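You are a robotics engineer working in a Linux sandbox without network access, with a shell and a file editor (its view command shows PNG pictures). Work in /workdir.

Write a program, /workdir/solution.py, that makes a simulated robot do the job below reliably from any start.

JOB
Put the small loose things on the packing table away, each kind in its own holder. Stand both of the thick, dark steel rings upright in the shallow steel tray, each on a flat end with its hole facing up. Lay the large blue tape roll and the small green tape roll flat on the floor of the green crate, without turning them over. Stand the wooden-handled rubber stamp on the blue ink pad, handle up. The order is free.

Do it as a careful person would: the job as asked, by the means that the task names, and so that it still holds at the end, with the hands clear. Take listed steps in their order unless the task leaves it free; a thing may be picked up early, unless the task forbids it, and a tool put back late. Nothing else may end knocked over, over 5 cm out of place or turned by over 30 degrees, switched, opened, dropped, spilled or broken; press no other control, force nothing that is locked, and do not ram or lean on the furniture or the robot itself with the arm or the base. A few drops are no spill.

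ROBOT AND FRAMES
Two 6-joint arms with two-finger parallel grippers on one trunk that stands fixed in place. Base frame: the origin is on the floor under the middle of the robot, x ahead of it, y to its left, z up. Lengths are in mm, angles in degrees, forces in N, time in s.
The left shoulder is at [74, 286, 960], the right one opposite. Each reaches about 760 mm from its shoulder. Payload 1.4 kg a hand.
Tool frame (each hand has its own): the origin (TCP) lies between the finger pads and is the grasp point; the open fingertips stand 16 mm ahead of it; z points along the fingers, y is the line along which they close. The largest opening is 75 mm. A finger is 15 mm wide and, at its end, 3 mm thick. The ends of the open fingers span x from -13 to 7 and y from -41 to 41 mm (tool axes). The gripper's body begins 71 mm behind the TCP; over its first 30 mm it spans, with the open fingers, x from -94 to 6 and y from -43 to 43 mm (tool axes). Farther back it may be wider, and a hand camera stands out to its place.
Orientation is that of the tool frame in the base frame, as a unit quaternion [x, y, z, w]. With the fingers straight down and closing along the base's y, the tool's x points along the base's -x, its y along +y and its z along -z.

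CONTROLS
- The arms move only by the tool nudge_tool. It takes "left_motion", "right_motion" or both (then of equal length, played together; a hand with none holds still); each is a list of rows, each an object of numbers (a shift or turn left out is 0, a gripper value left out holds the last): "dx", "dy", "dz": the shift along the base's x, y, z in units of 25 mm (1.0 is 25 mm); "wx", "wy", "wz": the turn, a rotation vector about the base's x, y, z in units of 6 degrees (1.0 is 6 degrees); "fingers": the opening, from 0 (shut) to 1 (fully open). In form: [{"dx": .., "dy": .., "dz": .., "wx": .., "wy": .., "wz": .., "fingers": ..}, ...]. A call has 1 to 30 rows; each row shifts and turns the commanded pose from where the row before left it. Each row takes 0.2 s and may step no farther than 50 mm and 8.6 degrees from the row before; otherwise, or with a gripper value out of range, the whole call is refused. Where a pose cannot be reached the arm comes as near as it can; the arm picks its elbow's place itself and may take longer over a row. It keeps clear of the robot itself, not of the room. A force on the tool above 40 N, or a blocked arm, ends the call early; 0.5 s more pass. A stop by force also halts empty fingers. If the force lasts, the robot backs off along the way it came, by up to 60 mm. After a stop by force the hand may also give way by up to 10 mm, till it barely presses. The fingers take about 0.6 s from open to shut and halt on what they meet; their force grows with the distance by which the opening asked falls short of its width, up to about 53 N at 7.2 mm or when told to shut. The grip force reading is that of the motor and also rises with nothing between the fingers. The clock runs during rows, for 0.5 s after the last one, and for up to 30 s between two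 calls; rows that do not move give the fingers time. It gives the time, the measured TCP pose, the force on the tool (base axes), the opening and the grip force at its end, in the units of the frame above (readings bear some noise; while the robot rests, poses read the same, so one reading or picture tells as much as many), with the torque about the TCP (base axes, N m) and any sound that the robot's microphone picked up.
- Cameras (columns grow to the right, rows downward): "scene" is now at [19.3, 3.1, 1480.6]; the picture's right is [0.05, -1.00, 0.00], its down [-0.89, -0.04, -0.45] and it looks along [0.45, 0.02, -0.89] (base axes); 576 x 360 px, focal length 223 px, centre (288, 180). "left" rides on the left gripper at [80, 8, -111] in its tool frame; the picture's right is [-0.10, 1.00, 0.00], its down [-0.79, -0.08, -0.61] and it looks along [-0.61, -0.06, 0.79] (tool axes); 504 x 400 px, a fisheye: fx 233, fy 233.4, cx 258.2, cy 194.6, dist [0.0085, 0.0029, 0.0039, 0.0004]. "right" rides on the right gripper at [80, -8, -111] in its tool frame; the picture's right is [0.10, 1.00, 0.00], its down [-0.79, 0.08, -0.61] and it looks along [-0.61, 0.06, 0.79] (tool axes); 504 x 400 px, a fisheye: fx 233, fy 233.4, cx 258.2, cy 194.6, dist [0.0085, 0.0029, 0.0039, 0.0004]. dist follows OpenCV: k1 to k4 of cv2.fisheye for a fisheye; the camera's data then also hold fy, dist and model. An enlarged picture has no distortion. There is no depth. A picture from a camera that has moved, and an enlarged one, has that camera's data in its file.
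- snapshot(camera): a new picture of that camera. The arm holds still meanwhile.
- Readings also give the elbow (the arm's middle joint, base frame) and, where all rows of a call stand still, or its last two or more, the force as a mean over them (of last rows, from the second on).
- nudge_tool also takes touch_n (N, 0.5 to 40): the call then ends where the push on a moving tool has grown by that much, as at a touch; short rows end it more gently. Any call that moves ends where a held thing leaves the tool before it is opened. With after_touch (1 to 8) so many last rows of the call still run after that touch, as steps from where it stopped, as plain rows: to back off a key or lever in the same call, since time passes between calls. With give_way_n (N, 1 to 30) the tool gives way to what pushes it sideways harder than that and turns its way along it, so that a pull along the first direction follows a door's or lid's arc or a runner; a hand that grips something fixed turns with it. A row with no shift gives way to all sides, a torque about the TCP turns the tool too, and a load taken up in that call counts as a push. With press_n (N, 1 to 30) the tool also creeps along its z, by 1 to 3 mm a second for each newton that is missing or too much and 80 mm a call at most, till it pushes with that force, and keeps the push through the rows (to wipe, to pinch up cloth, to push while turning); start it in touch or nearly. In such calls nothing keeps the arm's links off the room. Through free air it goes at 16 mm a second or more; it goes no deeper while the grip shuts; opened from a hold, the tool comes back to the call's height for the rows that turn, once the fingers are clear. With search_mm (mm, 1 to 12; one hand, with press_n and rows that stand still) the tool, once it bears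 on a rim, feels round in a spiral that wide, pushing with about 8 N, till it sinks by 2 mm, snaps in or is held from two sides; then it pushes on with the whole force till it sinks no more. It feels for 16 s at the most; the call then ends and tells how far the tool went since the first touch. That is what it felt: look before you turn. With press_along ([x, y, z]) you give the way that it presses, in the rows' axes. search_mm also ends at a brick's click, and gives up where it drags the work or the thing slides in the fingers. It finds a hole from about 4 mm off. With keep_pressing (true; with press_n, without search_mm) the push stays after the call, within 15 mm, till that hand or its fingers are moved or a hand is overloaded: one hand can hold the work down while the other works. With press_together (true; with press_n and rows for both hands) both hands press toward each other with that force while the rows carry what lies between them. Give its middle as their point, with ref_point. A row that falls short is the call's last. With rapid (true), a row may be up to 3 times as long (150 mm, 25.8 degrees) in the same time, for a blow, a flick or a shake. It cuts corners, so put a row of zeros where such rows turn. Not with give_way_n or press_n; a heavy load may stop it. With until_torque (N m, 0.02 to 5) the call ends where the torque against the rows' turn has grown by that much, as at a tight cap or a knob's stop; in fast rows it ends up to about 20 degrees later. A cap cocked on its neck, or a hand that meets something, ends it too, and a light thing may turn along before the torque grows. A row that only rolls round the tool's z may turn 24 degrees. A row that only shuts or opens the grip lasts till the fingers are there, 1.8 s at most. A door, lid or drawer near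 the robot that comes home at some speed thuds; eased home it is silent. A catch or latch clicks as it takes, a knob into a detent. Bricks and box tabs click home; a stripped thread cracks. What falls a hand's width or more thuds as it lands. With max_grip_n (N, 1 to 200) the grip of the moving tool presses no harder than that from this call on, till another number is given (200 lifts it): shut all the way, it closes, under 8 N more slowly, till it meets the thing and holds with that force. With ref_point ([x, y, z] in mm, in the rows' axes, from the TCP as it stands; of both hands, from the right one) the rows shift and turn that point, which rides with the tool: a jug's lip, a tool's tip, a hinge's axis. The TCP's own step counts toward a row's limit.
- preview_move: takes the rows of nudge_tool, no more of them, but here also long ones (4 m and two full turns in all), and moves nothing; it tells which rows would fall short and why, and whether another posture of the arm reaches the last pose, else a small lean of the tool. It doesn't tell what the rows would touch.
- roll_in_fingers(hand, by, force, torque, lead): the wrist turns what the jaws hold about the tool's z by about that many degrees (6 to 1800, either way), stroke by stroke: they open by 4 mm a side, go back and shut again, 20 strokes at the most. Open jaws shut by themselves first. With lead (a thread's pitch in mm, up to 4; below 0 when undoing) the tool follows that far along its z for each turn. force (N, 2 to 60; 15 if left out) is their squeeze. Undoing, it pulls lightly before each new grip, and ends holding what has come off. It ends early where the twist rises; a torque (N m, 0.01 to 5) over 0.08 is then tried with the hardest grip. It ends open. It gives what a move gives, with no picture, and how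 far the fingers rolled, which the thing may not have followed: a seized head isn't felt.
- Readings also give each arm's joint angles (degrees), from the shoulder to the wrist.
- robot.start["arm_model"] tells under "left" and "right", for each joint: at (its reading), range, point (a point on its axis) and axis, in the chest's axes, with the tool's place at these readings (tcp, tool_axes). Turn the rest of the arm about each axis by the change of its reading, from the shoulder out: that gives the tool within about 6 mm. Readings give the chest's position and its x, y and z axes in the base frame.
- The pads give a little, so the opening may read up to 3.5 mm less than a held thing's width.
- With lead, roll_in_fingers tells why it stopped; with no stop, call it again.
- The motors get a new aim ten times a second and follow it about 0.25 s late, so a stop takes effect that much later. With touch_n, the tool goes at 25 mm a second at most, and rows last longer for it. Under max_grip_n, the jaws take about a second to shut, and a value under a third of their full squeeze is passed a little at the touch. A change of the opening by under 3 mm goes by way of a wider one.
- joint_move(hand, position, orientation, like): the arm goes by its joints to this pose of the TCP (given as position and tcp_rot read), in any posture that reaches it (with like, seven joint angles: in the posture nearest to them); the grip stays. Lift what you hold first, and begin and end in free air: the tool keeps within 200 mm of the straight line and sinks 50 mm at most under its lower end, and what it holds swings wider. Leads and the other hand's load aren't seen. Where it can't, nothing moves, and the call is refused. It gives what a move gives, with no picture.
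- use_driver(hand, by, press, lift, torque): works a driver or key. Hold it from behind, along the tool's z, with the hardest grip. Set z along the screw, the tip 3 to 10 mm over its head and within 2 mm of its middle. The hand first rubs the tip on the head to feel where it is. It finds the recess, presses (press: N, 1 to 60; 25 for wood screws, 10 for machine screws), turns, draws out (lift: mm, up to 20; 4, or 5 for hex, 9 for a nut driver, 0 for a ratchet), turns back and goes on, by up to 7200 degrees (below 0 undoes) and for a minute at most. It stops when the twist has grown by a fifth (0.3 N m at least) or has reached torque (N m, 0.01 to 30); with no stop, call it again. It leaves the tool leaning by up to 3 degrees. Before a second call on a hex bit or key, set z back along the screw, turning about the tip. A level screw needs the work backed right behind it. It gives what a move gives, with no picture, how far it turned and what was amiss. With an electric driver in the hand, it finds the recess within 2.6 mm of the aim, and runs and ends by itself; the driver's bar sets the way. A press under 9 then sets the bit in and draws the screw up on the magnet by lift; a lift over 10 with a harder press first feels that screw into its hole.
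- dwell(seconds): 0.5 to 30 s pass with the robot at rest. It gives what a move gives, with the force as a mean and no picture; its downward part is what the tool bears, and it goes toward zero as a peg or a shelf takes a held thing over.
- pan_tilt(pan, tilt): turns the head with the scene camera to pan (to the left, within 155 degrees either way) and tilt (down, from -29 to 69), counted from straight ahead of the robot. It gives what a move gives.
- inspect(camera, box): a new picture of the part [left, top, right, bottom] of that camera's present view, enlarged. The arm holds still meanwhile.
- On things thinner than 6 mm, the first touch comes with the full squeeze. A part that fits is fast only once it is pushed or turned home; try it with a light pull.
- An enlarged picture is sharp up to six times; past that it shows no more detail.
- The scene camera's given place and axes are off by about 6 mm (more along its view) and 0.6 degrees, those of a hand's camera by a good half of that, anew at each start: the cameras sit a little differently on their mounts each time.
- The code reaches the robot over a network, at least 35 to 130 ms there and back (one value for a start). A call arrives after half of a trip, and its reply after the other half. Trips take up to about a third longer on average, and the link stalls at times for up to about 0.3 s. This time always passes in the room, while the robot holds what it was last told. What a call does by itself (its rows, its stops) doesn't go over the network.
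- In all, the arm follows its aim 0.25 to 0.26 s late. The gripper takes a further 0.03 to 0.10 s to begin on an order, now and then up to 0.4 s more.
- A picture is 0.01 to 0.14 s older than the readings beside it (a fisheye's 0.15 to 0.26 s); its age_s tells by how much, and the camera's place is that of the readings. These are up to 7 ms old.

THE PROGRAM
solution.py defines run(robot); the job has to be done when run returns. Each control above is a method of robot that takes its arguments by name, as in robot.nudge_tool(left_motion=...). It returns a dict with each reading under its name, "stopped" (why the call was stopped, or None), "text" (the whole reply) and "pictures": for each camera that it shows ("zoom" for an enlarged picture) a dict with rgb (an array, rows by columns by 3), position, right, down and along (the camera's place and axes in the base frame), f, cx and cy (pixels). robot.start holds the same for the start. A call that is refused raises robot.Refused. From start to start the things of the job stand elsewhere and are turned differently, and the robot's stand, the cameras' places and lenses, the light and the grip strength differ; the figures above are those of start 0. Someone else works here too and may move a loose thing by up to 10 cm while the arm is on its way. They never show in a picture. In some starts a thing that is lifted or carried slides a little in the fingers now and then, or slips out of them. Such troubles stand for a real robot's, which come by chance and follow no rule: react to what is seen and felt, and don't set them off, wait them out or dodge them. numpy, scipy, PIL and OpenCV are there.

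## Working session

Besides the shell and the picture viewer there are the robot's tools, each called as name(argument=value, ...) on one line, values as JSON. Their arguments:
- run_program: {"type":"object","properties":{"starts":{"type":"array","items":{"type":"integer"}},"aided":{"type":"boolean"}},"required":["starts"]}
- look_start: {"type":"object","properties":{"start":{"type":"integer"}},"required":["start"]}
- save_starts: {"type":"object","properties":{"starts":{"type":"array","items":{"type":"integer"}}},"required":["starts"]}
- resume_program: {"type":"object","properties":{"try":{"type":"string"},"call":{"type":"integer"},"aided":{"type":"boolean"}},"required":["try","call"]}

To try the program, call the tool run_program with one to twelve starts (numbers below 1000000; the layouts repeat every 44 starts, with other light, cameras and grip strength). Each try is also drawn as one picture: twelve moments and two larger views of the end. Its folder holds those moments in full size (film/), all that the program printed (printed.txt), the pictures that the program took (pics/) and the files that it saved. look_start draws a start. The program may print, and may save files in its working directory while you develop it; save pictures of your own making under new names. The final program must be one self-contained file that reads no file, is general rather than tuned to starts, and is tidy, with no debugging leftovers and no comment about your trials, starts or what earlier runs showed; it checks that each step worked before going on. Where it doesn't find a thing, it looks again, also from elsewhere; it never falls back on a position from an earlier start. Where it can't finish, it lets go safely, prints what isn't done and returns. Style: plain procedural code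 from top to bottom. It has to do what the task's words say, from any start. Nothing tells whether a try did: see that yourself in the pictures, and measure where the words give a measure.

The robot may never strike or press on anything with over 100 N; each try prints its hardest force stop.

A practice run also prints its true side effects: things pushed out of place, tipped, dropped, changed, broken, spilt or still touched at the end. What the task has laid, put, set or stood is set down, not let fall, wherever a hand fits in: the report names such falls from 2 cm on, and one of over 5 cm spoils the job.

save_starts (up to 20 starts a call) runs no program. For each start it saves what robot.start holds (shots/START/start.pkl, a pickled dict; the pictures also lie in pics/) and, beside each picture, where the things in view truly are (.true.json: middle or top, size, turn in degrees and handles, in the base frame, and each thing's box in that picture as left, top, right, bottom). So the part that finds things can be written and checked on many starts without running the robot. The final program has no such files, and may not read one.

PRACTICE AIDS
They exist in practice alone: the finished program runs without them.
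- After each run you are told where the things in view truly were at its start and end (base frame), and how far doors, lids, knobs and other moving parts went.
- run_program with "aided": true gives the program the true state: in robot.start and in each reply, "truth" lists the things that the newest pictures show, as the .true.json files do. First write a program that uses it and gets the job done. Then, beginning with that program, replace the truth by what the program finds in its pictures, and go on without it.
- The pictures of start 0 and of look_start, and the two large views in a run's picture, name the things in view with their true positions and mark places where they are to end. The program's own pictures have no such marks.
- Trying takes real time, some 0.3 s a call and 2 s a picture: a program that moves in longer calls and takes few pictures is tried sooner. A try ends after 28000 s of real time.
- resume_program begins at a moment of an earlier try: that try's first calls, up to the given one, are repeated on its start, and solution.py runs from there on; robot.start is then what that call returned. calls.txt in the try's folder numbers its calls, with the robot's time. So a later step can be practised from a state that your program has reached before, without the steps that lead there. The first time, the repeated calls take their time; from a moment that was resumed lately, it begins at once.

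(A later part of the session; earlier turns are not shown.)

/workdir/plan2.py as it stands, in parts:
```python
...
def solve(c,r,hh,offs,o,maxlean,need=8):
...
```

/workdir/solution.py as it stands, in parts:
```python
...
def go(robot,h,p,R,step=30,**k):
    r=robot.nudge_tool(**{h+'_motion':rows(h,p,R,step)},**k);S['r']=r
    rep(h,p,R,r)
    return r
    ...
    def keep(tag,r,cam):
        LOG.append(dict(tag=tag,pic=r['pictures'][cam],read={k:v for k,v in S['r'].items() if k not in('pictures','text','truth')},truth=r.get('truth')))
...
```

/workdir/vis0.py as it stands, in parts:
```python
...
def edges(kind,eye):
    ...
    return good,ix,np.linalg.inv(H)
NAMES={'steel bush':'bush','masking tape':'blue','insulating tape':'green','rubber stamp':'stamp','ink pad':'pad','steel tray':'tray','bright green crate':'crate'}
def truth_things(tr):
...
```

```bash
mkdir -p /workdir/src && cd /workdir/src && cat > a_head.py <<'EOF'
"""Put the steel rings, the tape rolls and the rubber stamp away.

The head camera maps the table. Each hand picture is then matched to that map, which
corrects both the map and a running estimate of the arm's own errors. Grips and
set-downs are chosen by trying many hand poses against the reach and the obstacles.
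Lengths are in mm, angles in degrees, and poses are 4 x 4 matrices.
"""
import cv2
import numpy as np
from scipy.spatial.transform import Rotation
import pickle, time  #DBG
np.set_printoptions(precision=1, suppress=True, linewidth=200)  #DBG

TABLE = 750.0

# Half length, half width, corner radius and height of each kind of thing.
SHAPES = {
    'bush': (24, 24, 24, 30),
    'blue': (56, 56, 56, 25),
    'green': (31, 31, 31, 19),
    'stamp': (31, 16, 3, 78),
    'pad': (55, 72, 2, 16),
    'tray': (100, 65, 7, 25),
    'crate': (150, 103, 16, 130),
}
NAMES = {'bush': 'steel ring', 'blue': 'blue tape roll', 'green': 'green tape roll',
         'stamp': 'rubber stamp', 'pad': 'ink pad', 'tray': 'steel tray', 'crate': 'crate'}
RINGS = ('bush', 'blue', 'green')
HOLDERS = {'stamp': 'pad', 'bush': 'tray', 'blue': 'crate', 'green': 'crate'}
WALLS = {'tray': 4, 'crate': 18}
# Middle (along y), half length, half width and height of each holder's floor.
FLOORS = {'pad': (-36, 50, 31, 14), 'tray': (0, 95, 60, 3), 'crate': (0, 132, 84, 9)}


class Setback(Exception):
    """A step did not work out, and the job has to be planned again."""


# ---------------------------------------------------------------- geometry

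def unit(vectors):
    return vectors / (np.linalg.norm(vectors, axis=-1, keepdims=True) + 1e-12)


def shift(x=0.0, y=0.0, z=0.0):
    place = np.stack(np.broadcast_arrays(x, y, z), -1)
    pose = np.tile(np.eye(4), place.shape[:-1] + (1, 1))
    pose[..., :3, 3] = place
    return pose


def spin(vectors):
    vectors = np.asarray(vectors, float)
    pose = np.tile(np.eye(4), vectors.shape[:-1] + (1, 1))
    turns = Rotation.from_rotvec(np.radians(vectors.reshape(-1, 3))).as_matrix()
    pose[..., :3, :3] = turns.reshape(vectors.shape + (3,))
    return pose


def turn(axis, angles):
    return spin(np.multiply.outer(angles, np.eye(3)['xyz'.index(axis)]))


def twist(change):
    """The pose for a shift and a rotation vector."""
    return shift(*change[:3]) @ spin(change[3:])


def untwist(pose):
    return np.r_[pose[:3, 3], np.degrees(Rotation.from_matrix(pose[:3, :3]).as_rotvec())]


def between(first, second):
    """The second pose as seen from the first."""
    return np.linalg.inv(first) @ second


def apply(pose, points):
    return points @ pose[..., :3, :3].swapaxes(-1, -2) + pose[..., None, :3, 3]


def localise(pose, points):
    return (points - pose[:3, 3]) @ pose[:3, :3]


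def distance(first, second):
    return np.linalg.norm(first[..., :3, 3] - second[..., :3, 3], axis=-1)


def heading(pose):
    return np.degrees(np.arctan2(pose[1, 0], pose[0, 0]))


def lean(pose):
    return np.degrees(np.arccos(np.clip(pose[2, 2], -1, 1)))


def grid(*axes):
    return np.stack(np.meshgrid(*axes, indexing='ij'), -1).reshape(-1, len(axes))


def circle(radius, z, count=48):
    angles = (np.arange(count) + 0.5) * 2 * np.pi / count
    return np.c_[radius * np.cos(angles), radius * np.sin(angles), np.full(count, z)]


def slab(half_length, half_width, radius, *heights):
    """Points round a rectangle with rounded corners, at each of the heights."""
    corners = np.vstack([circle(radius, z, 16) for z in heights])
    return corners + np.sign(corners) * [half_length - radius, half_width - radius, 0]


def footprint_gap(kind, points):
    """Level distance of points, given in a thing's frame, from its outline."""
    half_length, half_width, radius, _ = SHAPES[kind]
    x = abs(points[..., 0]) - half_length + radius
    y = abs(points[..., 1]) - half_width + radius
    return np.hypot(np.maximum(x, 0), np.maximum(y, 0)) + np.minimum(np.maximum(x, y), 0) - radius


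def surface_gap(thing, points):
    """Distance of points from a thing; tray and crate count as walls only."""
    points = localise(thing['pose'], points)
    side = footprint_gap(thing['kind'], points)
    if thing['kind'] in WALLS:
        side = np.maximum(side, -side - WALLS[thing['kind']])
    above = points[..., 2] - SHAPES[thing['kind']][3]
    return (np.hypot(np.maximum(side, 0), np.maximum(above, 0))
            + np.minimum(np.maximum(side, above), 0))


def floor_gap(holder, points):
    """How far points lie inside the edge of a holder's floor."""
    middle, half_length, half_width, _ = FLOORS[holder['kind']]
    points = localise(holder['pose'], points)
    return np.minimum(half_length - abs(points[..., 0]), half_width - abs(points[..., 1] - middle))


def rest_pose(kind, pose, things):
    """The pose made level, on the table or on the floor of the holder beneath it."""
    height = TABLE
    for holder in things:
        if kind in HOLDERS and holder['kind'] in FLOORS and floor_gap(holder, pose[:3, 3]) > 0:
            height = TABLE + FLOORS[holder['kind']][3]
    return shift(pose[0, 3], pose[1, 3], height) @ turn('z', heading(pose))


EOF
cat > b_vision.py <<'EOF'
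# ---------------------------------------------------------------- what things look like

BLUE, GREEN, LIME, WOOD, LIGHT = range(5)
CHANNELS = np.array([[-1.0, -1.0, 2.0], [-3.3, 3.3, 0.0], [1.0, 2.5, -3.5],
                     [2.8, 0.0, -2.8], [1.5, 1.5, 1.5]], np.float32)
COLOURS = {'blue': BLUE, 'pad': BLUE, 'green': GREEN, 'crate': GREEN, 'stamp': WOOD}
D = dict(bh=18.3, b0=6.1, kr=15.5, kz=61.5, sl=30.6, sw=14.5, cl=150, cw=102.7, c0=116.5, c1=128.4, fl=142.5, fw=95.2, f0=1.8, il=133.7, iw=84.5, iz=128.3, pl=50.5, pw=31.4, pz=13.6, ol=55, ow=72, oz=8, tl=99, tw=64, tz=25, tfl=96, tfw=62, tfz=5, trl=99, trw=64, trz=23, bushr=24, bushm=13.7, bushh=30, bluer=56, bluem=41.4, blueh=25, greenr=31, greenm=20.7, greenh=19)  #DBG


def pierces(eye, points, half_length, half_width, bottom, top):
    """Whether the sight lines from the eye to the points pass through a box."""
    rays = np.where(abs(points - eye) < 1e-6, 1e-6, points - eye)
    low = ([-half_length, -half_width, bottom] - eye) / rays
    high = ([half_length, half_width, top] - eye) / rays
    enter, leave = np.minimum(low, high).max(-1), np.maximum(low, high).min(-1)
    return (enter < leave) & (leave > 0) & (enter < 1)


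def crosses(eye, points, half_length, half_width, z):
    """Whether the sight lines through the points cross a level rectangle."""
    rise = np.minimum(points[:, 2:] - eye[2], -1e-6)
    hits = eye + (points - eye) * (z - eye[2]) / rise
    return (abs(hits[:, :2]) < [half_length, half_width]).all(1)


def grazes(eye, points, z, radius):
    """Whether the sight lines through the points pass a ball on the thing's axis."""
    return np.linalg.norm(np.cross(unit(points - eye), [0, 0, z] - eye), axis=-1) < radius


def view_axes(eye, point):
    ahead = unit(point - eye)
    across = unit(np.cross([0.6, 0.8, 0.01], ahead))
    return np.array([across, np.cross(ahead, across), ahead])


def outline(points, eye, count, channel, sign, keep=None):
    """Edge points, their directions and their channel, round a convex body seen from eye.

    The sign tells whether the channel is higher (1) or lower (-1) inside the outline.
    """
    seen = (points - eye) @ view_axes(eye, points.mean(0)).T
    flat = (1000 * seen[:, :2] / np.maximum(seen[:, 2:], 1)).astype(np.float32)
    hull = cv2.convexHull(flat, returnPoints=False)[:, 0]
    loop = points[np.r_[hull, hull[0]]]
    length = np.r_[0, np.cumsum(np.linalg.norm(np.diff(loop, axis=0), axis=1))]
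    stops = np.add.outer([0, -0.3, 0.3], (np.arange(count) + 0.5) / count * length[-1])
    here, behind, ahead = np.stack([np.interp(stops, length, axis) for axis in loop.T], -1)
    kept = np.ones(count, bool) if keep is None else keep(here)
    return here[kept], sign * unit(ahead - behind)[kept], np.full(kept.sum(), channel)


def bush_edges(eye):
    top = circle(D['bushr'], D['bushh'])
    return [outline(circle(D['bushm'], D['bushh']), eye, 32, LIGHT, -1),
            outline(top, eye, 24, LIGHT, 1,
                    lambda p: ((eye - p) * p)[:, :2].sum(1) > 2.4 * eye[2]),
            outline(np.vstack([top, circle(D['bushr'], 0)]), eye, 24, LIGHT, -1,
                    lambda p: p[:, 2] < 27)]


def blue_edges(eye):
    return [outline(np.vstack([circle(D['bluer'], 0), circle(D['bluer'], D['blueh'])]), eye, 48, BLUE, 1),
            outline(circle(D['bluem'], D['blueh']), eye, 40, BLUE, -1)]


def green_edges(eye):
    return [outline(np.vstack([circle(D['greenr'], 0), circle(D['greenr'], D['greenh'])]), eye, 40, LIME, 1),
            outline(circle(D['greenm'], D['greenh']), eye, 32, GREEN, -1)]


def stamp_edges(eye):
    knob = np.array([0, 0, D['kz']])
    sine = min(D['kr'] / np.linalg.norm(knob - eye), 0.9)
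    ball = knob + circle(D['kr'] * np.sqrt(1 - sine ** 2), -D['kr'] * sine) @ view_axes(eye, knob)
    block = np.vstack([slab(D['sl'], D['sw'], 3, D['b0'], D['bh'] - 2), slab(D['sl'] - 2, D['sw'] - 2, 3, D['bh'])])

    def free_of_neck(points):
        return ~np.any([grazes(eye, points, z, 10) for z in (25, 33, 42)], 0)

    return [outline(ball, eye, 32, WOOD, 1,
                    lambda p: free_of_neck(p) & ~pierces(eye, 3 * p - 2 * eye, 33, 18, 0, 23)),
            outline(block, eye, 48, WOOD, 1,
                    lambda p: free_of_neck(p) & ~grazes(eye, p, knob[2], 19))]


def pad_edges(eye):
    felt = np.array([0, FLOORS['pad'][0], 0])
    return [outline(slab(D['pl'], D['pw'], 1, D['pz']) + felt, eye, 56, BLUE, 1,
                    lambda p: crosses(eye - felt, p - felt, 53.5, 34.5, 16)),
            outline(slab(D['ol'], D['ow'], 2, 0, D['oz']), eye, 32, LIGHT, -1, lambda p: p[:, 1] > 5)]


def tray_edges(eye):
    return [outline(slab(D['tl'], D['tw'], 7, 0, D['tz']), eye, 72, LIGHT, -1),
            outline(slab(D['tfl'], D['tfw'], 5, D['tfz']), eye, 60, LIGHT, 1,
                    lambda p: crosses(eye, p, 97, 62, 25)),
            outline(slab(D['trl'], D['trw'], 6, D['trz']), eye, 60, LIGHT, 1,
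                    lambda p: crosses(eye, p, 92, 57, 3))]


def crate_edges(eye):
    outside = eye[2] > 160 or footprint_gap('crate', eye) > 30
    return [outline(slab(D['cl'], D['cw'], 16, D['c0'], D['c1']), eye, 110, GREEN, 1,
                    lambda p: outside & ~pierces(eye, 5 * p - 4 * eye, 147, 100, 0, 110)),
            outline(slab(D['fl'], D['fw'], 14, D['f0'], 8), eye, 110, GREEN, 1,
                    lambda p: outside & ~pierces(eye, 5 * p - 4 * eye, 152, 105, 20, 132)),
            outline(slab(D['il'], D['iw'], 8, D['iz']), eye, 70, LIGHT, -1,
                    lambda p: (eye[2] > 170) & crosses(eye, p, 133, 85, 113))]


def finger_edges(eye):
    """The outline of the wide open fingers, in the tool frame."""
    inner = np.array([[-8, 37.5, 12], [-18, 37.5, 0], [-25.5, 37.5, -12], [-33, 37.5, -24]])
    outer = np.array([[7, 56.7, -40], [7, 49.9, -24], [7, 44.4, -10], [7, 42.3, 2], [7, 40.3, 13]])
    parts = []
    for side in (1, -1):
        for line in (inner, outer):
            stops = np.linspace(0, len(line) - 1, 16)
            points = np.stack([np.interp(stops, range(len(line)), axis) for axis in line.T], -1)
            points[:, 1] *= side
            parts.append((points, side * unit(np.gradient(points, axis=0)), np.full(16, LIGHT)))
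    return parts


EDGES = {'bush': bush_edges, 'blue': blue_edges, 'green': green_edges, 'stamp': stamp_edges,
         'pad': pad_edges, 'tray': tray_edges, 'crate': crate_edges, 'fingers': finger_edges}


def edges_of(kind, pose, eye):
    parts = EDGES[kind](localise(pose, eye))
    points, directions, channels = (np.concatenate(part) for part in zip(*parts))
    return apply(pose, points), directions @ pose[:3, :3].T, channels


def hides(thing, eye, points):
    eye, points = localise(thing['pose'], eye), localise(thing['pose'], points)
    half_length, half_width, radius, height = SHAPES[thing['kind']]
    if thing['kind'] in RINGS:
        return np.any([pierces(eye, points, a * radius, b * radius, 0, height)
                       for a, b in ((1, 0.45), (0.8, 0.8), (0.45, 1))], 0)
    if thing['kind'] == 'stamp':
        return (pierces(eye, points, half_length, half_width, 0, 19)
                | pierces(eye, points, 15, 15, 0, height))
    wall = WALLS.get(thing['kind'], 0)
    within = (footprint_gap(thing['kind'], points) < -wall) | (points[:, 2] > height)
    through = crosses(eye, points, half_length - wall, half_width - wall, min(height, eye[2]))
    return pierces(eye, points, half_length, half_width, 0, height) & ~(within & through)


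# ---------------------------------------------------------------- measuring in pictures

def make_view(picture, pose):
    rgb = cv2.GaussianBlur(picture['rgb'].astype(np.float32), (0, 0), 0.7)
    brightness = cv2.GaussianBlur(rgb.mean(2), (0, 0), 14) + 10
    return {'maps': np.ascontiguousarray((rgb @ CHANNELS.T).transpose(2, 0, 1) / brightness),
            'rgb': picture['rgb'],  #DBG
            'blind': np.zeros(brightness.shape, np.uint8),
            'pose': pose,
            'focal': np.array([picture['f'], picture.get('fy', picture['f'])]),
            'centre': np.array([picture['cx'], picture['cy']]) - 0.5,
            'fisheye': picture.get('dist')}


def pixels(view, points):
    """Where points, given in the camera's frame, appear in the picture."""
    if view['fisheye'] is None:
        scale = 1 / np.maximum(points[..., 2], 1e-3)
    else:
        radius = np.hypot(points[..., 0], points[..., 1]) + 1e-9
        angle = np.arctan2(radius, points[..., 2])
        scale = angle * np.polyval(np.r_[view['fisheye'][::-1], 1], angle ** 2) / radius
    return view['centre'] + view['focal'] * points[..., :2] * scale[..., None]


def project(view, points):
    return pixels(view, localise(view['pose'], points))


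def edge_normals(view, points, directions):
    spots = project(view, points)
    along = unit(project(view, points + directions) - spots)
    return spots, np.c_[-along[:, 1], along[:, 0]]


def sample(maps, channels, spots):
    _, height, width = maps.shape
    x = np.clip(spots[..., 0], 0, width - 1).astype(np.float32)
    y = (np.clip(spots[..., 1], 0, height - 1) + channels * height).astype(np.float32)
    return cv2.remap(maps.reshape(-1, width), x, y, cv2.INTER_LINEAR)


def in_sight(view, spots):
    height, width = view['blind'].shape
    x = np.clip(spots[..., 0], 0, width - 1).astype(int)
    y = np.clip(spots[..., 1], 0, height - 1).astype(int)
    return (x > 2) & (x < width - 3) & (y > 2) & (y < height - 3) & (view['blind'][y, x] == 0)


def contrast(view, channels, spots, normals, width):
    """How well the picture shows edges within width pixels of the spots."""
    step = (sample(view['maps'], channels, spots + width * normals)
            - sample(view['maps'], channels, spots - width * normals))
    return np.clip(step, -0.5, 1) * in_sight(view, spots)


def visible_edges(view, things, others):
    """The edges that should show, the index of the thing of each, and each thing's share."""
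    eye = view['pose'][:3, 3]
    parts, shares = [], []
    for index, thing in enumerate(things):
        points, directions, channels = edges_of(thing['kind'], thing['pose'], eye)
        shows = in_sight(view, project(view, points))
        for other in things + others:
            if other is not thing and shows.any():
                shows &= ~hides(other, eye, points)
        parts.append((points[shows], directions[shows], channels[shows], np.full(shows.sum(), index)))
        shares.append(shows.sum() / max(len(shows), 1))
    return [np.concatenate(part) for part in zip(*parts)] + [shares]


def nearest_edges(view, channels, spots, normals, reach):
    """Offset along the normal and strength of the best edge within reach of each spot."""
    steps = np.arange(-reach - 1.5, reach + 1.6, 0.5)
    profile = sample(view['maps'], channels[:, None], spots[:, None] + steps[:, None] * normals[:, None])
    slope, steps = profile[:, 4:] - profile[:, :-4], steps[2:-2]
    best = np.clip((slope * (1 - 0.3 * (steps / reach) ** 2)).argmax(1), 1, len(steps) - 2)
    before, peak, after = (slope[np.arange(len(best)), best + k] for k in (-1, 0, 1))
    fraction = (before - after) / np.minimum(2 * (before - 2 * peak + after), -1e-6)
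    return steps[best] + 0.5 * np.clip(fraction, -1, 1), peak


def spread(*deviations):
    return np.diag(np.square(np.array(deviations, float)))


FIXED = spread(*[0.001] * 6)
STANDING = spread(3, 3, 0.3, 0.1, 0.1, 2)
ROUGHLY_PLACED = spread(10, 10, 0.3, 0.1, 0.1, 8)
FREE = spread(6, 6, 6, 8, 8, 8)


def fit(view, camera_doubt, things, doubts, others=(), start=None):
    """Move the camera and the things, within their covariances, onto the picture's edges.

    Gives the camera's change and what doubt remains of it, and copies of the things with
    their new poses, the share of their edges in sight and the share of those that match.
    """
    camera, poses = view['pose'], [thing['pose'] for thing in things]
    view, things = dict(view), [dict(thing) for thing in things]
    prior = np.zeros((6 + 6 * len(things),) * 2)
    for index, doubt in enumerate([camera_doubt] + doubts):
        prior[6 * index:6 * index + 6, 6 * index:6 * index + 6] = np.linalg.inv(doubt)
    state = np.zeros(len(prior)) if start is None else np.r_[start, np.zeros(6 * len(things))]
    information, matches, owners = prior, np.zeros(0), np.zeros(0)
    for reach in (10, 8, 6, 4, 3, 2, 2):
        view['pose'] = camera @ twist(state[:6])
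        points, directions, channels, owners, shares = visible_edges(view, things, list(others))
        if not len(points):
            matches = np.zeros(0)
            break
        spots, normals = edge_normals(view, points, directions)
        errors, strengths = nearest_edges(view, channels, spots, normals, reach)
        slopes = np.stack([((project(view, points + axis) - spots) * normals).sum(1)
                           for axis in np.eye(3)], -1)
        jacobian = np.zeros((len(points), len(prior)))
        for index, pose in enumerate([view['pose']] + [thing['pose'] for thing in things]):
            sign = (owners == index - 1) if index else -np.ones(len(points))
            local = sign[:, None] * slopes @ pose[:3, :3]
            levers = np.radians(np.cross(localise(pose, points), local))
            jacobian[:, 6 * index:6 * index + 6] = np.c_[local, levers]
        step = np.zeros(len(prior))
        for _ in range(4):
            misfit = (errors - jacobian @ step) / (0.4 * reach)
            weights = np.clip(strengths / 0.6, 0, 1) ** 2 / (1 + misfit ** 2) ** 2 / 3
            information = jacobian.T @ (weights[:, None] * jacobian) + prior
            step = np.linalg.solve(information, jacobian.T @ (weights * errors) - prior @ state)
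        state += step
        for thing, pose, change in zip(things, poses, state[6:].reshape(-1, 6)):
            thing['pose'] = pose @ twist(change)
        matches = (strengths > 0.25) & (abs(errors) < 1.2)
    for index, thing in enumerate(things):
        thing['share'] = shares[index]
        thing['match'] = matches[owners == index].sum() / max((owners == index).sum(), 12)
    return state[:6], np.linalg.inv(information)[:6, :6], things


def rough_aim(view, things, others, span):
    """The turn of the camera, within span degrees, that best lines the things up."""
    points, directions, channels, _, _ = visible_edges(view, things, list(others))
    if len(points) < 20:
        return np.zeros(6)
    points, directions, channels = points[::2], directions[::2], channels[::2]
    steps = np.arange(-np.ceil(span), span + 1)
    turns = grid(steps, steps, 2 * np.arange(-(span // 2), span // 2 + 1))
    spots = pixels(view, localise(view['pose'], points) @ spin(turns)[:, :3, :3])
    scores = contrast(view, channels, spots, edge_normals(view, points, directions)[1], 3)
    return np.r_[0, 0, 0, turns[scores.mean(1).argmax()]]


def candidates(view, kind, middle, span):
    """Likely poses of a thing within span of a point, the best first."""
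    eye = view['pose'][:3, 3]
    step = {'crate': 8, 'tray': 6}.get(kind, 4)
    turns = {'crate': range(0, 180, 5), 'tray': range(0, 180, 5), 'pad': range(0, 360, 10),
             'stamp': range(0, 180, 15)}.get(kind, [0])
    block = np.clip(0.2 * (eye[2] - middle[2]), 40, 120)
    inner = np.arange(-block / 2, block / 2, step)
    shifts = grid(inner, inner, [0])
    blocks = [np.arange(-(reach // block + 1), reach // block + 2) * block for reach in span]
    usual = np.median(view['maps'][:, ::4, ::4], (1, 2))
    found = []
    for centre in middle + grid(*blocks, [0]):
        spots = project(view, centre + shifts + [0, 0, 14])
        shows = in_sight(view, spots)
        if kind in COLOURS:
            shows &= sample(view['maps'], COLOURS[kind], spots[None])[0] > usual[COLOURS[kind]] + 0.7
        if not shows.any():
            continue
        width = max(1.5, 0.8 * step * view['focal'][0] / np.linalg.norm(centre - eye))
        for pose in shift(*centre) @ turn('z', turns):
            points, directions, channels = edges_of(kind, pose, eye)
            if len(points) < 20:
                continue
            some = np.linspace(0, len(points) - 1, 40).astype(int)
            normals = edge_normals(view, points[some], directions[some])[1]
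            spots = project(view, points[some] + shifts[:, None])
            scores = contrast(view, channels[some], spots, normals, width).mean(1)
            for _ in range(2):
                best = scores.argmax()
                found.append((scores[best], shift(*shifts[best]) @ pose))
                scores[np.linalg.norm(shifts - shifts[best], axis=1) < 30] = -1
    distinct = []
    for _, pose in sorted(found, key=lambda entry: -entry[0])[:200]:
        if all(distance(pose, other) > 15 for other in distinct):
            distinct.append(pose)
    return distinct[:6]


def detect(view, kind, middle, span, others):
    """Search the picture for a thing that is none of the others; None if it isn't there."""
    best, best_score = None, 0
    for pose in candidates(view, kind, middle, span):
        thing = {'kind': kind, 'pose': rest_pose(kind, pose, others)}
        for _ in range(2):
            thing, = fit(view, FIXED, [thing], [ROUGHLY_PLACED], others)[2]
        gaps = [surface_gap(other, thing['pose'][:3, 3]) for other in others
                if other['kind'] != 'pad']
        score = thing['match'] * np.sqrt(thing['share'])
        if view.get('verbose'): print('   cand', kind, thing['pose'][:3, 3], round(thing['match'], 2), round(thing['share'], 2))  #DBG
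        if (min(gaps, default=99) > 8 and thing['share'] > 0.3
                and thing['match'] > GOOD_MATCH and score > best_score):
            best, best_score = thing, score
    return best


GOOD_MATCH = 0.45
EOF
cd /workdir && cat > dv.py <<'EOF'
import glob,pickle,json
NM={'steel bush':'bush','masking tape':'blue','insulating tape':'green','rubber stamp':'stamp','ink pad':'pad','steel tray':'tray','bright green crate':'crate'}
def truth_things(tr):
    out=[]
    for t in (tr['things'] if isinstance(tr,dict) else tr):
        k=NM[t['name']];p=t.get('top',t.get('centre'))
        T=shift(p[0],p[1],TABLE)@turn('z',t['yaw'])
        if k=='pad' and 'top' in t: T=T@shift(0,36,0)
        if not any(o['kind']==k and distance(o['pose'],T)<8 for o in out): out.append(dict(kind=k,pose=T))
    return out
def draw(v,things,s=2,others=()):
    im=cv2.resize((255*(v['rgb']/255)**.7).astype(np.uint8),None,fx=s,fy=s,interpolation=cv2.INTER_CUBIC)
    A,T,ch,ix,_=visible_edges(v,things,list(others))
    if len(A):
        uv,n=edge_normals(v,A,T);e,g=nearest_edges(v,ch,uv,n,2)
        for u,ee,gg in zip(uv,e,g): cv2.circle(im,tuple(int(x) for x in (u+.5)*s),1,(255,255,0) if gg>.25 and abs(ee)<1.2 else (255,0,0),-1)
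    return im
def sheet(ims,nc,fn='/workdir/tmp/g.png'):
    h=max(i.shape[0] for i in ims);w=max(i.shape[1] for i in ims)
    ims=[np.pad(i,((0,h-i.shape[0]),(0,w-i.shape[1]),(0,0))) for i in ims]
    while len(ims)%nc: ims.append(ims[0]*0)
    cv2.imwrite(fn,np.vstack([np.hstack(ims[i:i+nc]) for i in range(0,len(ims),nc)])[...,::-1])
EOF
cat > t6.py <<'EOF'
import sys
for f in('src/a_head.py','src/b_vision.py','dv.py'): exec(open(f).read())
def picture_pose(p):
    T=shift(*p['position']);T[:3,:3]=Rotation.from_matrix(np.array([p['right'],p['down'],p['along']]).T).as_matrix();return T
def head(L):
    l,r=L['L']['pic'],L['R']['pic'];dx=l['cx']-r['cx'];W=int(576+dx)
    rgb=cv2.warpAffine(r['rgb'],np.array([[1,0,dx],[0,1,l['cy']-r['cy']]]),(W,360),flags=cv2.INTER_CUBIC);rgb[:,:570]=l['rgb'][:,:570]
    return make_view(dict(l,rgb=rgb),picture_pose(l))
if __name__=='__main__':
  ims=[]
  for f in sorted(glob.glob('runs/011_*/log.pkl')+glob.glob('runs/007_*/log.pkl'))[int(sys.argv[1]):int(sys.argv[2])]:
    L={l['tag']:l for l in pickle.load(open(f,'rb'))}
    v=head(L);tr=sum([truth_things(l['truth']) for l in L.values() if l['truth']],[])
    things=[];t0=time.process_time();line=f[5:16]
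    for k in('crate','pad','tray','blue','green','stamp','bush','bush'):
        t=detect(v,k,np.array([560,0,TABLE]),(300,520),things)
        if t is None: line+=f' {k}:NONE';continue
        things.append(t)
    x,C,things=fit(v,spread(6,6,8,.6,.6,.6),things,[ROUGHLY_PLACED]*len(things));v['pose']=v['pose']@twist(x)
    E=[]
    for t in things:
        c=[o for o in tr if o['kind']==t['kind']]
        if not c: E.append([np.nan]*2);continue
        o=min(c,key=lambda o:distance(o['pose'],t['pose']));E.append((t['pose']-o['pose'])[:2,3])
    E=np.array(E);m=np.nanmedian(E,0)
    for t,e in zip(things,E): line+=f" {t['kind'][:2]} {t['match']:.2f} {np.linalg.norm(e-m):.0f}"
    print(line,m,f'{time.process_time()-t0:.0f}s',flush=True);ims.append(draw(v,things,1))
  sheet(ims[:6],2)
EOF
OMP_NUM_THREADS=1 python3 t6.py 0 6
```

```text
007_start44 cr 1.00 1 pa 1.00 2 tr 0.89 3 bl 1.00 1 gr 1.00 2 st 1.00 3 bu 0.96 2 bu 0.96 1 [-0.2 -0.4] 9s
007_start45 cr 0.99 2 pa 1.00 4 tr 0.78 3 bl 1.00 1 gr 1.00 1 st 1.00 1 bu 0.98 2 bu 0.95 2 [3.5 5. ] 9s
007_start46 cr 0.93 nan pa 0.99 2 tr 0.87 2 bl 1.00 0 gr 1.00 1 st 1.00 3 bu 0.96 2 bu 0.95 1 [-11.8   3.6] 9s
007_start47 cr 0.99 nan pa 0.90 1 tr 0.76 1 bl 1.00 0 gr 0.99 0 st 1.00 0 bu 0.97 0 bu 0.96 0 [ 0.7 -3. ] 9s
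007_start48 cr 0.99 1 pa 0.90 2 tr 0.76 1 bl 1.00 1 gr 1.00 2 st 1.00 2 bu 0.96 1 bu 0.93 0 [-1.1 -4. ] 9s
007_start49 cr 0.99 2 pa 1.00 3 tr 0.76 2 bl 1.00 0 gr 1.00 2 st 0.78 4 bu 0.93 4 bu 0.91 2 [-3.2  3.9] 8s
```

```bash
cd /workdir && (OMP_NUM_THREADS=1 python3 t6.py 6 15 > tmp/o1.txt & OMP_NUM_THREADS=1 python3 t6.py 15 24 > tmp/o2.txt; wait); cat tmp/o1.txt tmp/o2.txt
```

```text
007_start50 cr 1.00 1 pa 0.96 3 tr 0.78 2 bl 1.00 1 gr 0.99 1 st 1.00 2 bu 0.97 2 bu 0.95 1 [-3.5 -8.2] 9s
007_start51 cr 0.98 nan pa 0.99 4 tr 0.83 3 bl 1.00 0 gr 1.00 2 st 1.00 2 bu 0.96 3 bu 0.95 1 [ 0.4 -1.9] 9s
007_start52 cr 1.00 3 pa 0.90 3 tr 0.65 3 bl 1.00 1 gr 1.00 1 st 1.00 1 bu 0.96 3 bu 0.95 4 [-2.6 -0.7] 9s
007_start53 cr 1.00 nan pa 0.94 4 tr 0.81 3 bl 1.00 0 gr 1.00 1 st 1.00 3 bu 0.98 2 bu 0.96 1 [-6.3  4.3] 9s
007_start54 cr 0.99 1 pa 0.94 1 tr 0.60 0 bl 1.00 0 gr 1.00 1 st 1.00 2 bu 0.93 1 bu 0.95 0 [3.8 1.1] 9s
007_start55 cr 1.00 3 pa 0.99 3 tr 0.74 4 bl 1.00 1 gr 0.99 2 st 1.00 3 bu 0.96 2 bu 0.95 3 [5.8 6. ] 8s
011_start58 cr 1.00 3 pa 0.90 4 tr 0.76 4 bl 1.00 0 gr 1.00 2 st 1.00 4 bu 0.96 3 bu 0.95 2 [13.4 -6.5] 8s
011_start59 cr 0.99 2 pa 0.88 3 tr 0.69 3 bl 1.00 0 gr 1.00 1 st 1.00 2 bu 0.96 2 bu 0.91 3 [-5.  10.5] 8s
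011_start61 cr 0.99 0 pa 0.99 2 tr 0.90 1 bl 1.00 1 gr 1.00 0 st 1.00 1 bu 0.95 1 bu 0.93 1 [-7.9  3.1] 8s
011_start63 cr 0.94 1 pa 1.00 1 tr 0.70 2 bl 1.00 0 gr 1.00 0 st 0.77 1 bu 0.98 1 bu 0.93 0 [-2.2 -1.8] 9s
011_start66 cr 0.98 1 pa 0.90 0 tr 0.87 2 bl 1.00 2 gr 1.00 3 st 1.00 4 bu 0.98 1 bu 0.95 0 [-12.4 -14.7] 9s
011_start69 cr 0.98 1 pa 1.00 1 tr 0.73 2 bl 1.00 0 gr 0.99 0 st 1.00 1 bu 0.95 0 bu 0.91 1 [-2.1  1.4] 9s
011_start71 cr 1.00 2 pa 0.92 3 tr 0.74 2 bl 1.00 0 gr 0.99 1 st 1.00 2 bu 0.95 2 bu 0.91 1 [10.2  2.7] 10s
011_start72 cr 0.98 2 pa 0.97 4 tr 0.68 4 bl 1.00 0 gr 1.00 2 st 0.79 4 bu 0.93 4 bu 0.91 2 [0.4 7.7] 9s
011_start74 cr 0.99 3 pa 0.94 3 tr 0.78 3 bl 1.00 1 gr 0.99 2 st 1.00 4 bu 0.96 3 bu 0.93 1 [12.6 -1.9] 8s
011_start77 cr 1.00 1 pa 0.94 2 tr 0.67 1 bl 1.00 1 gr 0.99 1 st 1.00 1 bu 0.95 1 bu 0.91 2 [  6.7 -12.6] 8s
011_start79 cr 0.98 3 pa 0.99 5 tr 0.81 2 bl 1.00 1 gr 1.00 3 st 1.00 3 bu 0.95 3 bu 0.95 2 [11.3 -4.5] 7s
011_start83 cr 0.99 2 pa 0.93 3 tr 0.88 5 bl 1.00 0 gr 0.99 1 st 1.00 2 bu 0.95 2 bu 0.91 1 [ 8.4 -2.1] 8s
```

View /workdir/tmp/g.png

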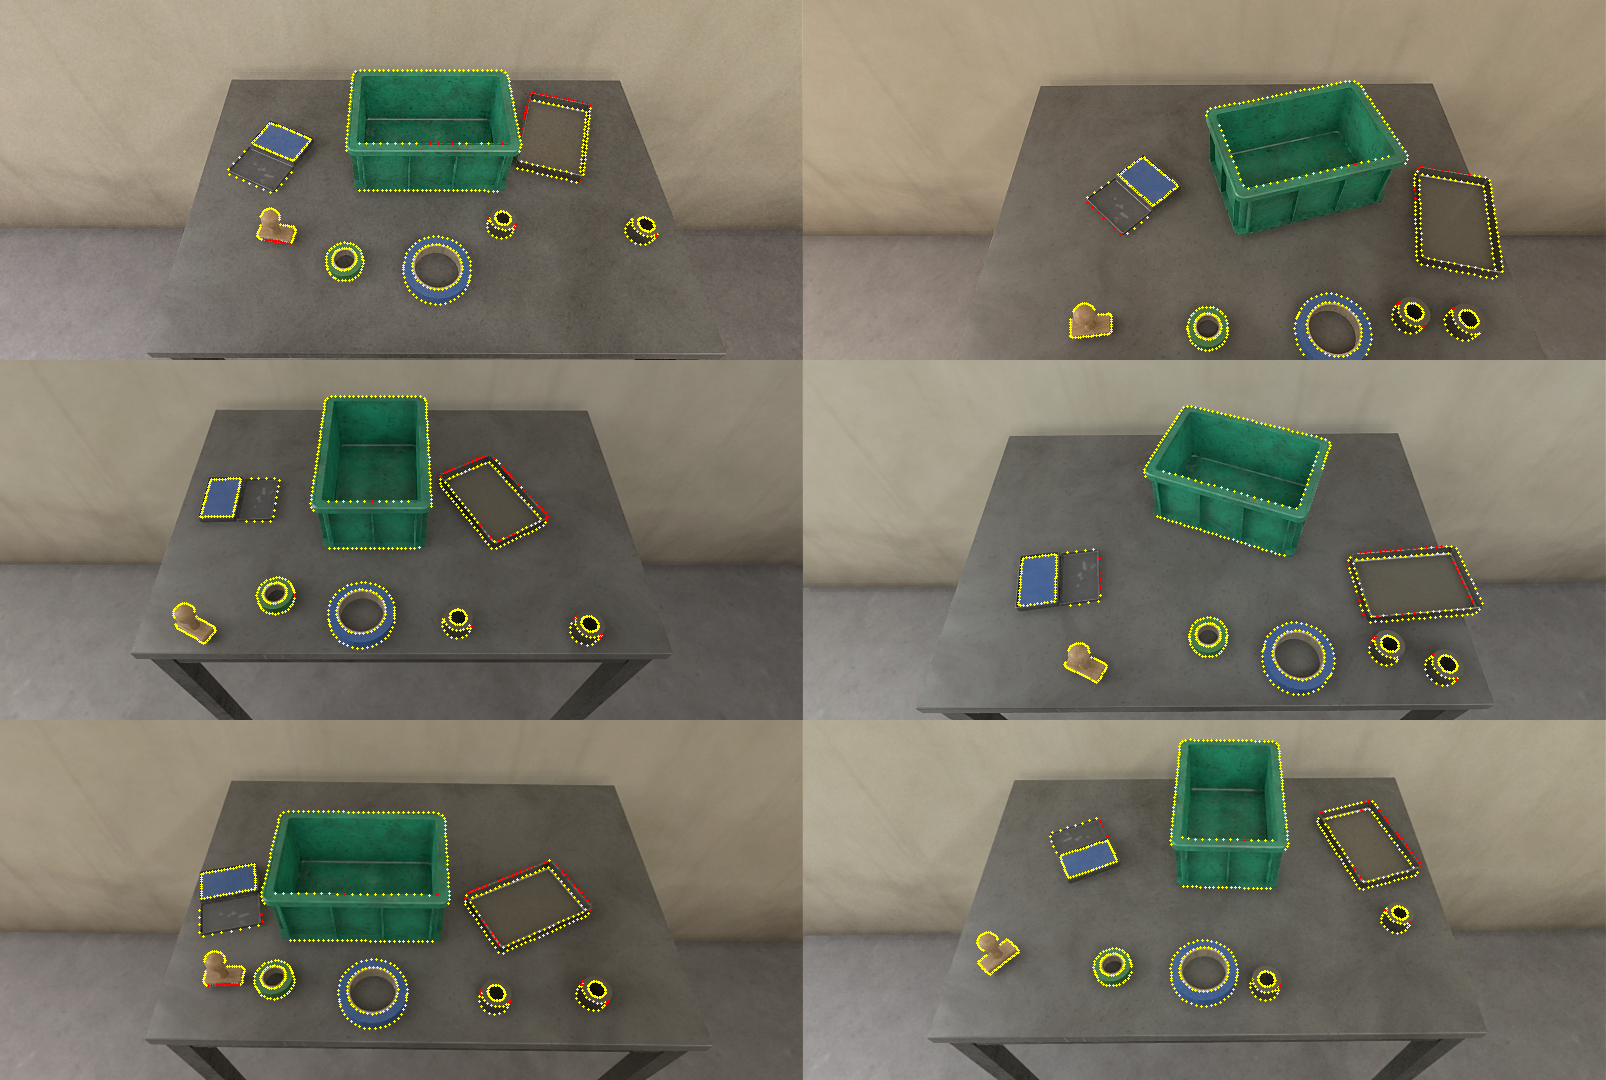

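```bash
cd /workdir/src && cat > c_arm.py <<'EOF'
# ---------------------------------------------------------------- the arms

LOWER = np.array([-148, -88, 14, -88, 2, -118])
UPPER = np.array([173, 118, 155, 88, 178, 118])
FRICTION = np.array([0.2, 0.55, 0.35, 0.4, 0.35, 0.3])
UPPER_ARM, FOREARM, ELBOW_KINK = 264, np.hypot(245, 60), np.arctan2(60, 245)
FINGERS_DOWN = np.diag([-1.0, 1, -1, 1])
WIDE_OPEN = 75


def new_arm(name, side):
    """An arm's errors are six joint offsets, a shift of its base and its camera's seat."""
    mount = shift(80.4, 7.9 * side, -110.5)
    mount[:3, :3] = Rotation.from_matrix(np.transpose(
        [[-0.0975 * side, 0.995, 0], [-0.787, -0.077 * side, -0.612],
         [-0.609, -0.06 * side, 0.791]])).as_matrix()
    return {'name': name, 'side': side, 'base': np.array([60, 300 * side, 960]), 'mount': mount,
            'errors': np.zeros(15), 'doubt': spread(*[2.5] * 6, 8, 8, 6, 3, 3, 3, 0.3, 0.3, 0.3),
            'sag': np.zeros(6), 'held': None, 'hold': None, 'parked': False}


def forward(arm, joints):
    side, q = arm['side'], np.moveaxis(joints, -1, 0)
    return (shift(*arm['base']) @ turn('z', -side * q[0]) @ shift(20) @ turn('y', q[1])
            @ shift(z=UPPER_ARM) @ turn('y', q[2] - 90) @ shift(245, 0, 60) @ turn('y', q[3] - 90)
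            @ shift(z=-74) @ turn('x', side * (q[4] - 90)) @ turn('z', side * q[5])
            @ shift(-44, 0, -166.3) @ FINGERS_DOWN)


def hand_pose(arm, errors=None):
    errors = arm['errors'] if errors is None else errors
    return shift(*errors[6:9]) @ forward(arm, arm['joints'] + errors[:6])


def camera_seat(arm, errors):
    return arm['mount'] @ twist(errors[9:])


def solve(arm, poses):
    """Joint readings that put the hand at the poses, with the spare reach and joint range."""
    side, axes = arm['side'], poses[..., :3, :3]
    wrist = poses[..., :3, 3] - axes @ [44, 0, 166.3] - arm['base'] - arm['errors'][6:9]
    swing = np.arctan2(wrist[..., 1], wrist[..., 0])
    cos, sin = np.cos(swing)[..., None], np.sin(swing)[..., None]
    x, y, z = np.moveaxis(axes * [-1, 1, -1], -2, 0)
    x, y = cos * x + sin * y, cos * y - sin * x
    pitch = np.arctan2(x[..., 2], z[..., 2])
    out = np.hypot(wrist[..., 0], wrist[..., 1]) + 74 * np.sin(pitch) - 20
    up = wrist[..., 2] + 74 * np.cos(pitch)
    length = np.hypot(out, up)
    bend = np.arccos(np.clip((length ** 2 - UPPER_ARM ** 2 - FOREARM ** 2)
                             / (2 * UPPER_ARM * FOREARM), -1, 1))
    shoulder = np.arctan2(out, up) - np.arctan2(FOREARM * np.sin(bend),
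                                                UPPER_ARM + FOREARM * np.cos(bend))
    elbow = bend + ELBOW_KINK
    joints = np.degrees(np.stack(
        [-side * swing, shoulder, elbow, pitch - shoulder - elbow + np.pi,
         np.pi / 2 - side * np.arcsin(np.clip(y[..., 2], -1, 1)),
         side * np.arctan2(y[..., 0], y[..., 1])], -1)) - arm['errors'][:6]
    return joints, UPPER_ARM + FOREARM - length, np.minimum(joints - LOWER, UPPER - joints).min(-1)


def take_readings(cell, reply):
    for arm in cell['arms']:
        arm['joints'] = np.delete(np.array(reply[arm['name'] + '_joint angles'], float), 2)
        arm['opening'] = reply[arm['name'] + '_opening']
        arm['force'] = np.array(reply[arm['name'] + '_contact_force'])  #DBG
    cell['t'] = reply['t']  #DBG


def send(cell, arm, rows):
    """Play the rows; a stop, or the loss of what is held, is a setback."""
    for first in range(0, len(rows), 30):
        reply = cell['robot'].nudge_tool(**{arm['name'] + '_motion': rows[first:first + 30]})
        take_readings(cell, reply)
        if reply['stopped']:
            arm['aim'] = arm['joints']
            log(cell, 'STOP', reply['stopped'], arm['opening'], hand_pose(arm)[:3, 3])  #DBG
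            raise Setback(reply['stopped'])


def follow(cell, arm, path, pace, free=True):
    """Move through the joint readings, aiming a little past each to overcome friction."""
    rows, previous, way = [], arm['joints'], np.zeros(6)
    arm['parked'] = False
    for joints in path:
        way = np.clip((joints - previous) / 0.15, -1, 1)
        aim = np.clip(joints + FRICTION * way - arm['sag'], LOWER + 0.3, UPPER - 0.3)
        fine = forward(arm, np.linspace(arm['aim'], aim, 9))
        steps = np.array([untwist(step) for step in between(fine[:-1], fine[1:])])
        count = int(8 * max(np.linalg.norm(steps[:, :3], axis=1).max() / pace,
                            np.linalg.norm(steps[:, 3:], axis=1).max() / (pace / 4.5))) + 1
        poses = forward(arm, np.linspace(arm['aim'], aim, count + 1))
        for before, after in zip(poses, poses[1:]):
            row = np.r_[(after - before)[:3, 3] / 25, untwist(after @ np.linalg.inv(before))[3:] / 6]
            rows.append(dict(zip(('dx', 'dy', 'dz', 'wx', 'wy', 'wz'), row.tolist())))
        previous, arm['aim'] = joints, aim
    send(cell, arm, rows + [{}] * 3)
    if free:
        arm['sag'] = np.clip(arm['sag'] + 0.5 * abs(way) * (arm['joints'] - previous), -1.2, 1.2)
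    if arm['held'] is not None:
        arm['held']['pose'] = hand_pose(arm) @ arm['hold']


def settle(cell, arm, pose, tolerance):
    """Make small moves till the hand is within the tolerance of the pose."""
    for _ in range(4):
        error = untwist(between(hand_pose(arm), pose))
        if np.linalg.norm(error[:3]) < tolerance and np.linalg.norm(error[3:]) < 1.5:
            return
        follow(cell, arm, [solve(arm, pose)[0]], 12)
    log(cell, 'unsettled', untwist(between(hand_pose(arm), pose)))  #DBG


def set_fingers(cell, arm, opening):
    send(cell, arm, [{'fingers': float(np.clip(opening / WIDE_OPEN, 0, 1))}, {}, {}])


def finger_points(opening, side):
    """Corners of one finger, level by level from the tip."""
    levels = ((14, -8, 3), (0, -18, 5), (-12, -26, 8), (-24, -34, 13), (-40, -50, 20),
              (-56, -94, 26), (-70, -94, 26))
    return np.array([[x, side * (opening / 2 + thickness), z] for z, back, thickness in levels
                     for x in np.linspace(back, 7, 2 + (z < -30) + 2 * (z < -50))])


def hand_balls(arm, opening):
    """The hand with its camera and wrist, as rows of x, y, z and radius in the tool frame."""
    balls = [[*point, 0] for side in (1, -1) for point in finger_points(opening, side)]
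    balls += [[*point, 0] for point in grid([-94, -69, -44, -19, 6], [-43, 43], [-72, -92])]
    balls += [[-44, 0, z, 32] for z in range(-105, -240, -22)] + [[-85, 0, -105, 16]]
    balls += [[x, 0, -128, 7] for x in range(-10, 80, 12)] + [[90, 9 * arm['side'], -124, 17]]
    return np.array(balls, float)


def load_balls(arm):
    """The held thing, in the same form."""
    if arm['held'] is None:
        return np.zeros((0, 4))
    half_length, half_width, radius, height = SHAPES[arm['held']['kind']]
    points = apply(arm['hold'], slab(half_length, half_width, radius, 0, min(height, 25)))
    return np.c_[points, np.zeros(len(points))]


# ---------------------------------------------------------------- looking

def picture_pose(picture):
    pose = shift(*picture['position'])
    pose[:3, :3] = Rotation.from_matrix(
        np.transpose([picture['right'], picture['down'], picture['along']])).as_matrix()
    return pose


def mask_hand(view, arm):
    """Blind the view where the hand itself or the rim of the lens shows."""
    blind, seat = view['blind'], camera_seat(arm, arm['errors'])
    half = arm['opening'] / 2
    parts = [grid([9, -94], [-half - 27, half + 27], [-58, -200])]
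    for side in (1, -1):
        outer = finger_points(arm['opening'], side)
        parts.append(np.vstack([outer, outer * [1, 0, 1] + [0, side * half, 2]]))
    for part in parts:
        pairs = np.linspace(part[:, None], part[None], 5).reshape(-1, 3)
        cv2.fillConvexPoly(blind, cv2.convexHull(pixels(view, localise(seat, pairs)).astype(np.int32)), 1)
    rows, columns = np.indices(blind.shape)
    blind[np.hypot(columns - view['centre'][0], rows - view['centre'][1]) > 1.08 * view['focal'][0]] = 1
    blind[int(0.85 * len(blind)):] = 1
    view['blind'] = cv2.dilate(blind, np.ones((9, 9), np.uint8))


def correct_errors(arm, camera_of, run_fit):
    """One Kalman step: carry the arm's doubt to its camera, fit, and carry the result back."""
    camera = camera_of(arm['errors'])
    slopes = np.transpose([untwist(between(camera, camera_of(arm['errors'] + 0.1 * change))) / 0.1
                           for change in np.eye(15)])
    expected = slopes @ arm['doubt'] @ slopes.T + spread(0.4, 0.4, 0.4, 0.1, 0.1, 0.1)
    change, remaining, things = run_fit(expected)
    gain = arm['doubt'] @ slopes.T @ np.linalg.inv(expected)
    return (arm['errors'] + gain @ change,
            arm['doubt'] - gain @ (expected - remaining) @ gain.T, things)


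def find_camera_seat(cell, arm):
    """Raise the open fingers against the wall, and see from them how the camera sits."""
    follow(cell, arm, [np.array([0, -5, 85, 30, 90, 0])], 35)
    set_fingers(cell, arm, WIDE_OPEN)
    picture = cell['robot'].snapshot(camera=arm['name'])['pictures'][arm['name']]
    view = make_view(picture, arm['mount'])
    fingers = [{'kind': 'fingers', 'pose': np.eye(4)}]
    errors, doubt, fitted = correct_errors(
        arm, lambda errors: camera_seat(arm, errors),
        lambda expected: fit(view, expected, fingers, [FIXED], start=rough_aim(view, fingers, [], 5)))
    log(cell, 'seat', arm['name'], errors[9:], fitted[0]['match'])  #DBG
    if fitted[0]['match'] > 0.6:
        arm['errors'], arm['doubt'] = errors, doubt


def others_than(cell, *things):
    return [other for other in cell['things'] if all(other is not thing for thing in things)]


def is_missing(thing):
    """Whether a thing that should show well in the last picture did not."""
    return thing['share'] > 0.35 and thing['match'] < 0.3


def relocate(cell, view, thing, span):
    others = others_than(cell, thing)
    found = detect(view, thing['kind'], np.r_[thing['pose'][:2, 3], TABLE], (span, span), others)
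    log(cell, 'relocate', thing['kind'], thing['pose'][:3, 3], round(thing['share'], 2), round(thing['match'], 2), found and (found['pose'][:3, 3], round(found['match'], 2)))  #DBG
    if found is not None:
        thing.update(found)
    return found is not None


def look(cell, arm, wanted=(), picture=None):
    """Match a hand picture to the map, searching for any wanted thing that has moved."""
    picture = picture or cell['robot'].snapshot(camera=arm['name'])['pictures'][arm['name']]
    moved = min(1, np.linalg.norm(arm['joints'] - arm.get('last_look', arm['joints'])) / 30) + 0.1
    arm['doubt'] = arm['doubt'] + moved * spread(*[0.3] * 6, 1.5, 1.5, 1.5, *[0] * 6)
    arm['last_look'] = arm['joints']

    def camera_of(errors):
        return hand_pose(arm, errors) @ camera_seat(arm, errors)

    def run_fit(expected):
        span = np.clip(3 * np.sqrt(np.diag(expected)[3:].max()), 2, 9)
        return fit(view, expected, things, [STANDING] * len(things), held,
                   rough_aim(view, things, held, span))

    before = hand_pose(arm)  #DBG
    record(cell, arm, picture)  #DBG
    view = make_view(picture, camera_of(arm['errors']))
    mask_hand(view, arm)
    things, held = others_than(cell, arm['held']), [arm['held']] if arm['held'] else []
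    errors, doubt, fitted = correct_errors(arm, camera_of, run_fit)
    for thing, result in zip(things, fitted):
        thing.update(share=result['share'], match=result['match'])
    fitted_view = dict(view, pose=camera_of(errors))
    if any([relocate(cell, fitted_view, thing, 120) for thing in wanted if is_missing(thing)]):
        errors, doubt, fitted = correct_errors(arm, camera_of, run_fit)
    if sum(result['share'] * (result['match'] > GOOD_MATCH) for result in fitted) > 0.3:
        arm['errors'], arm['doubt'] = errors, doubt
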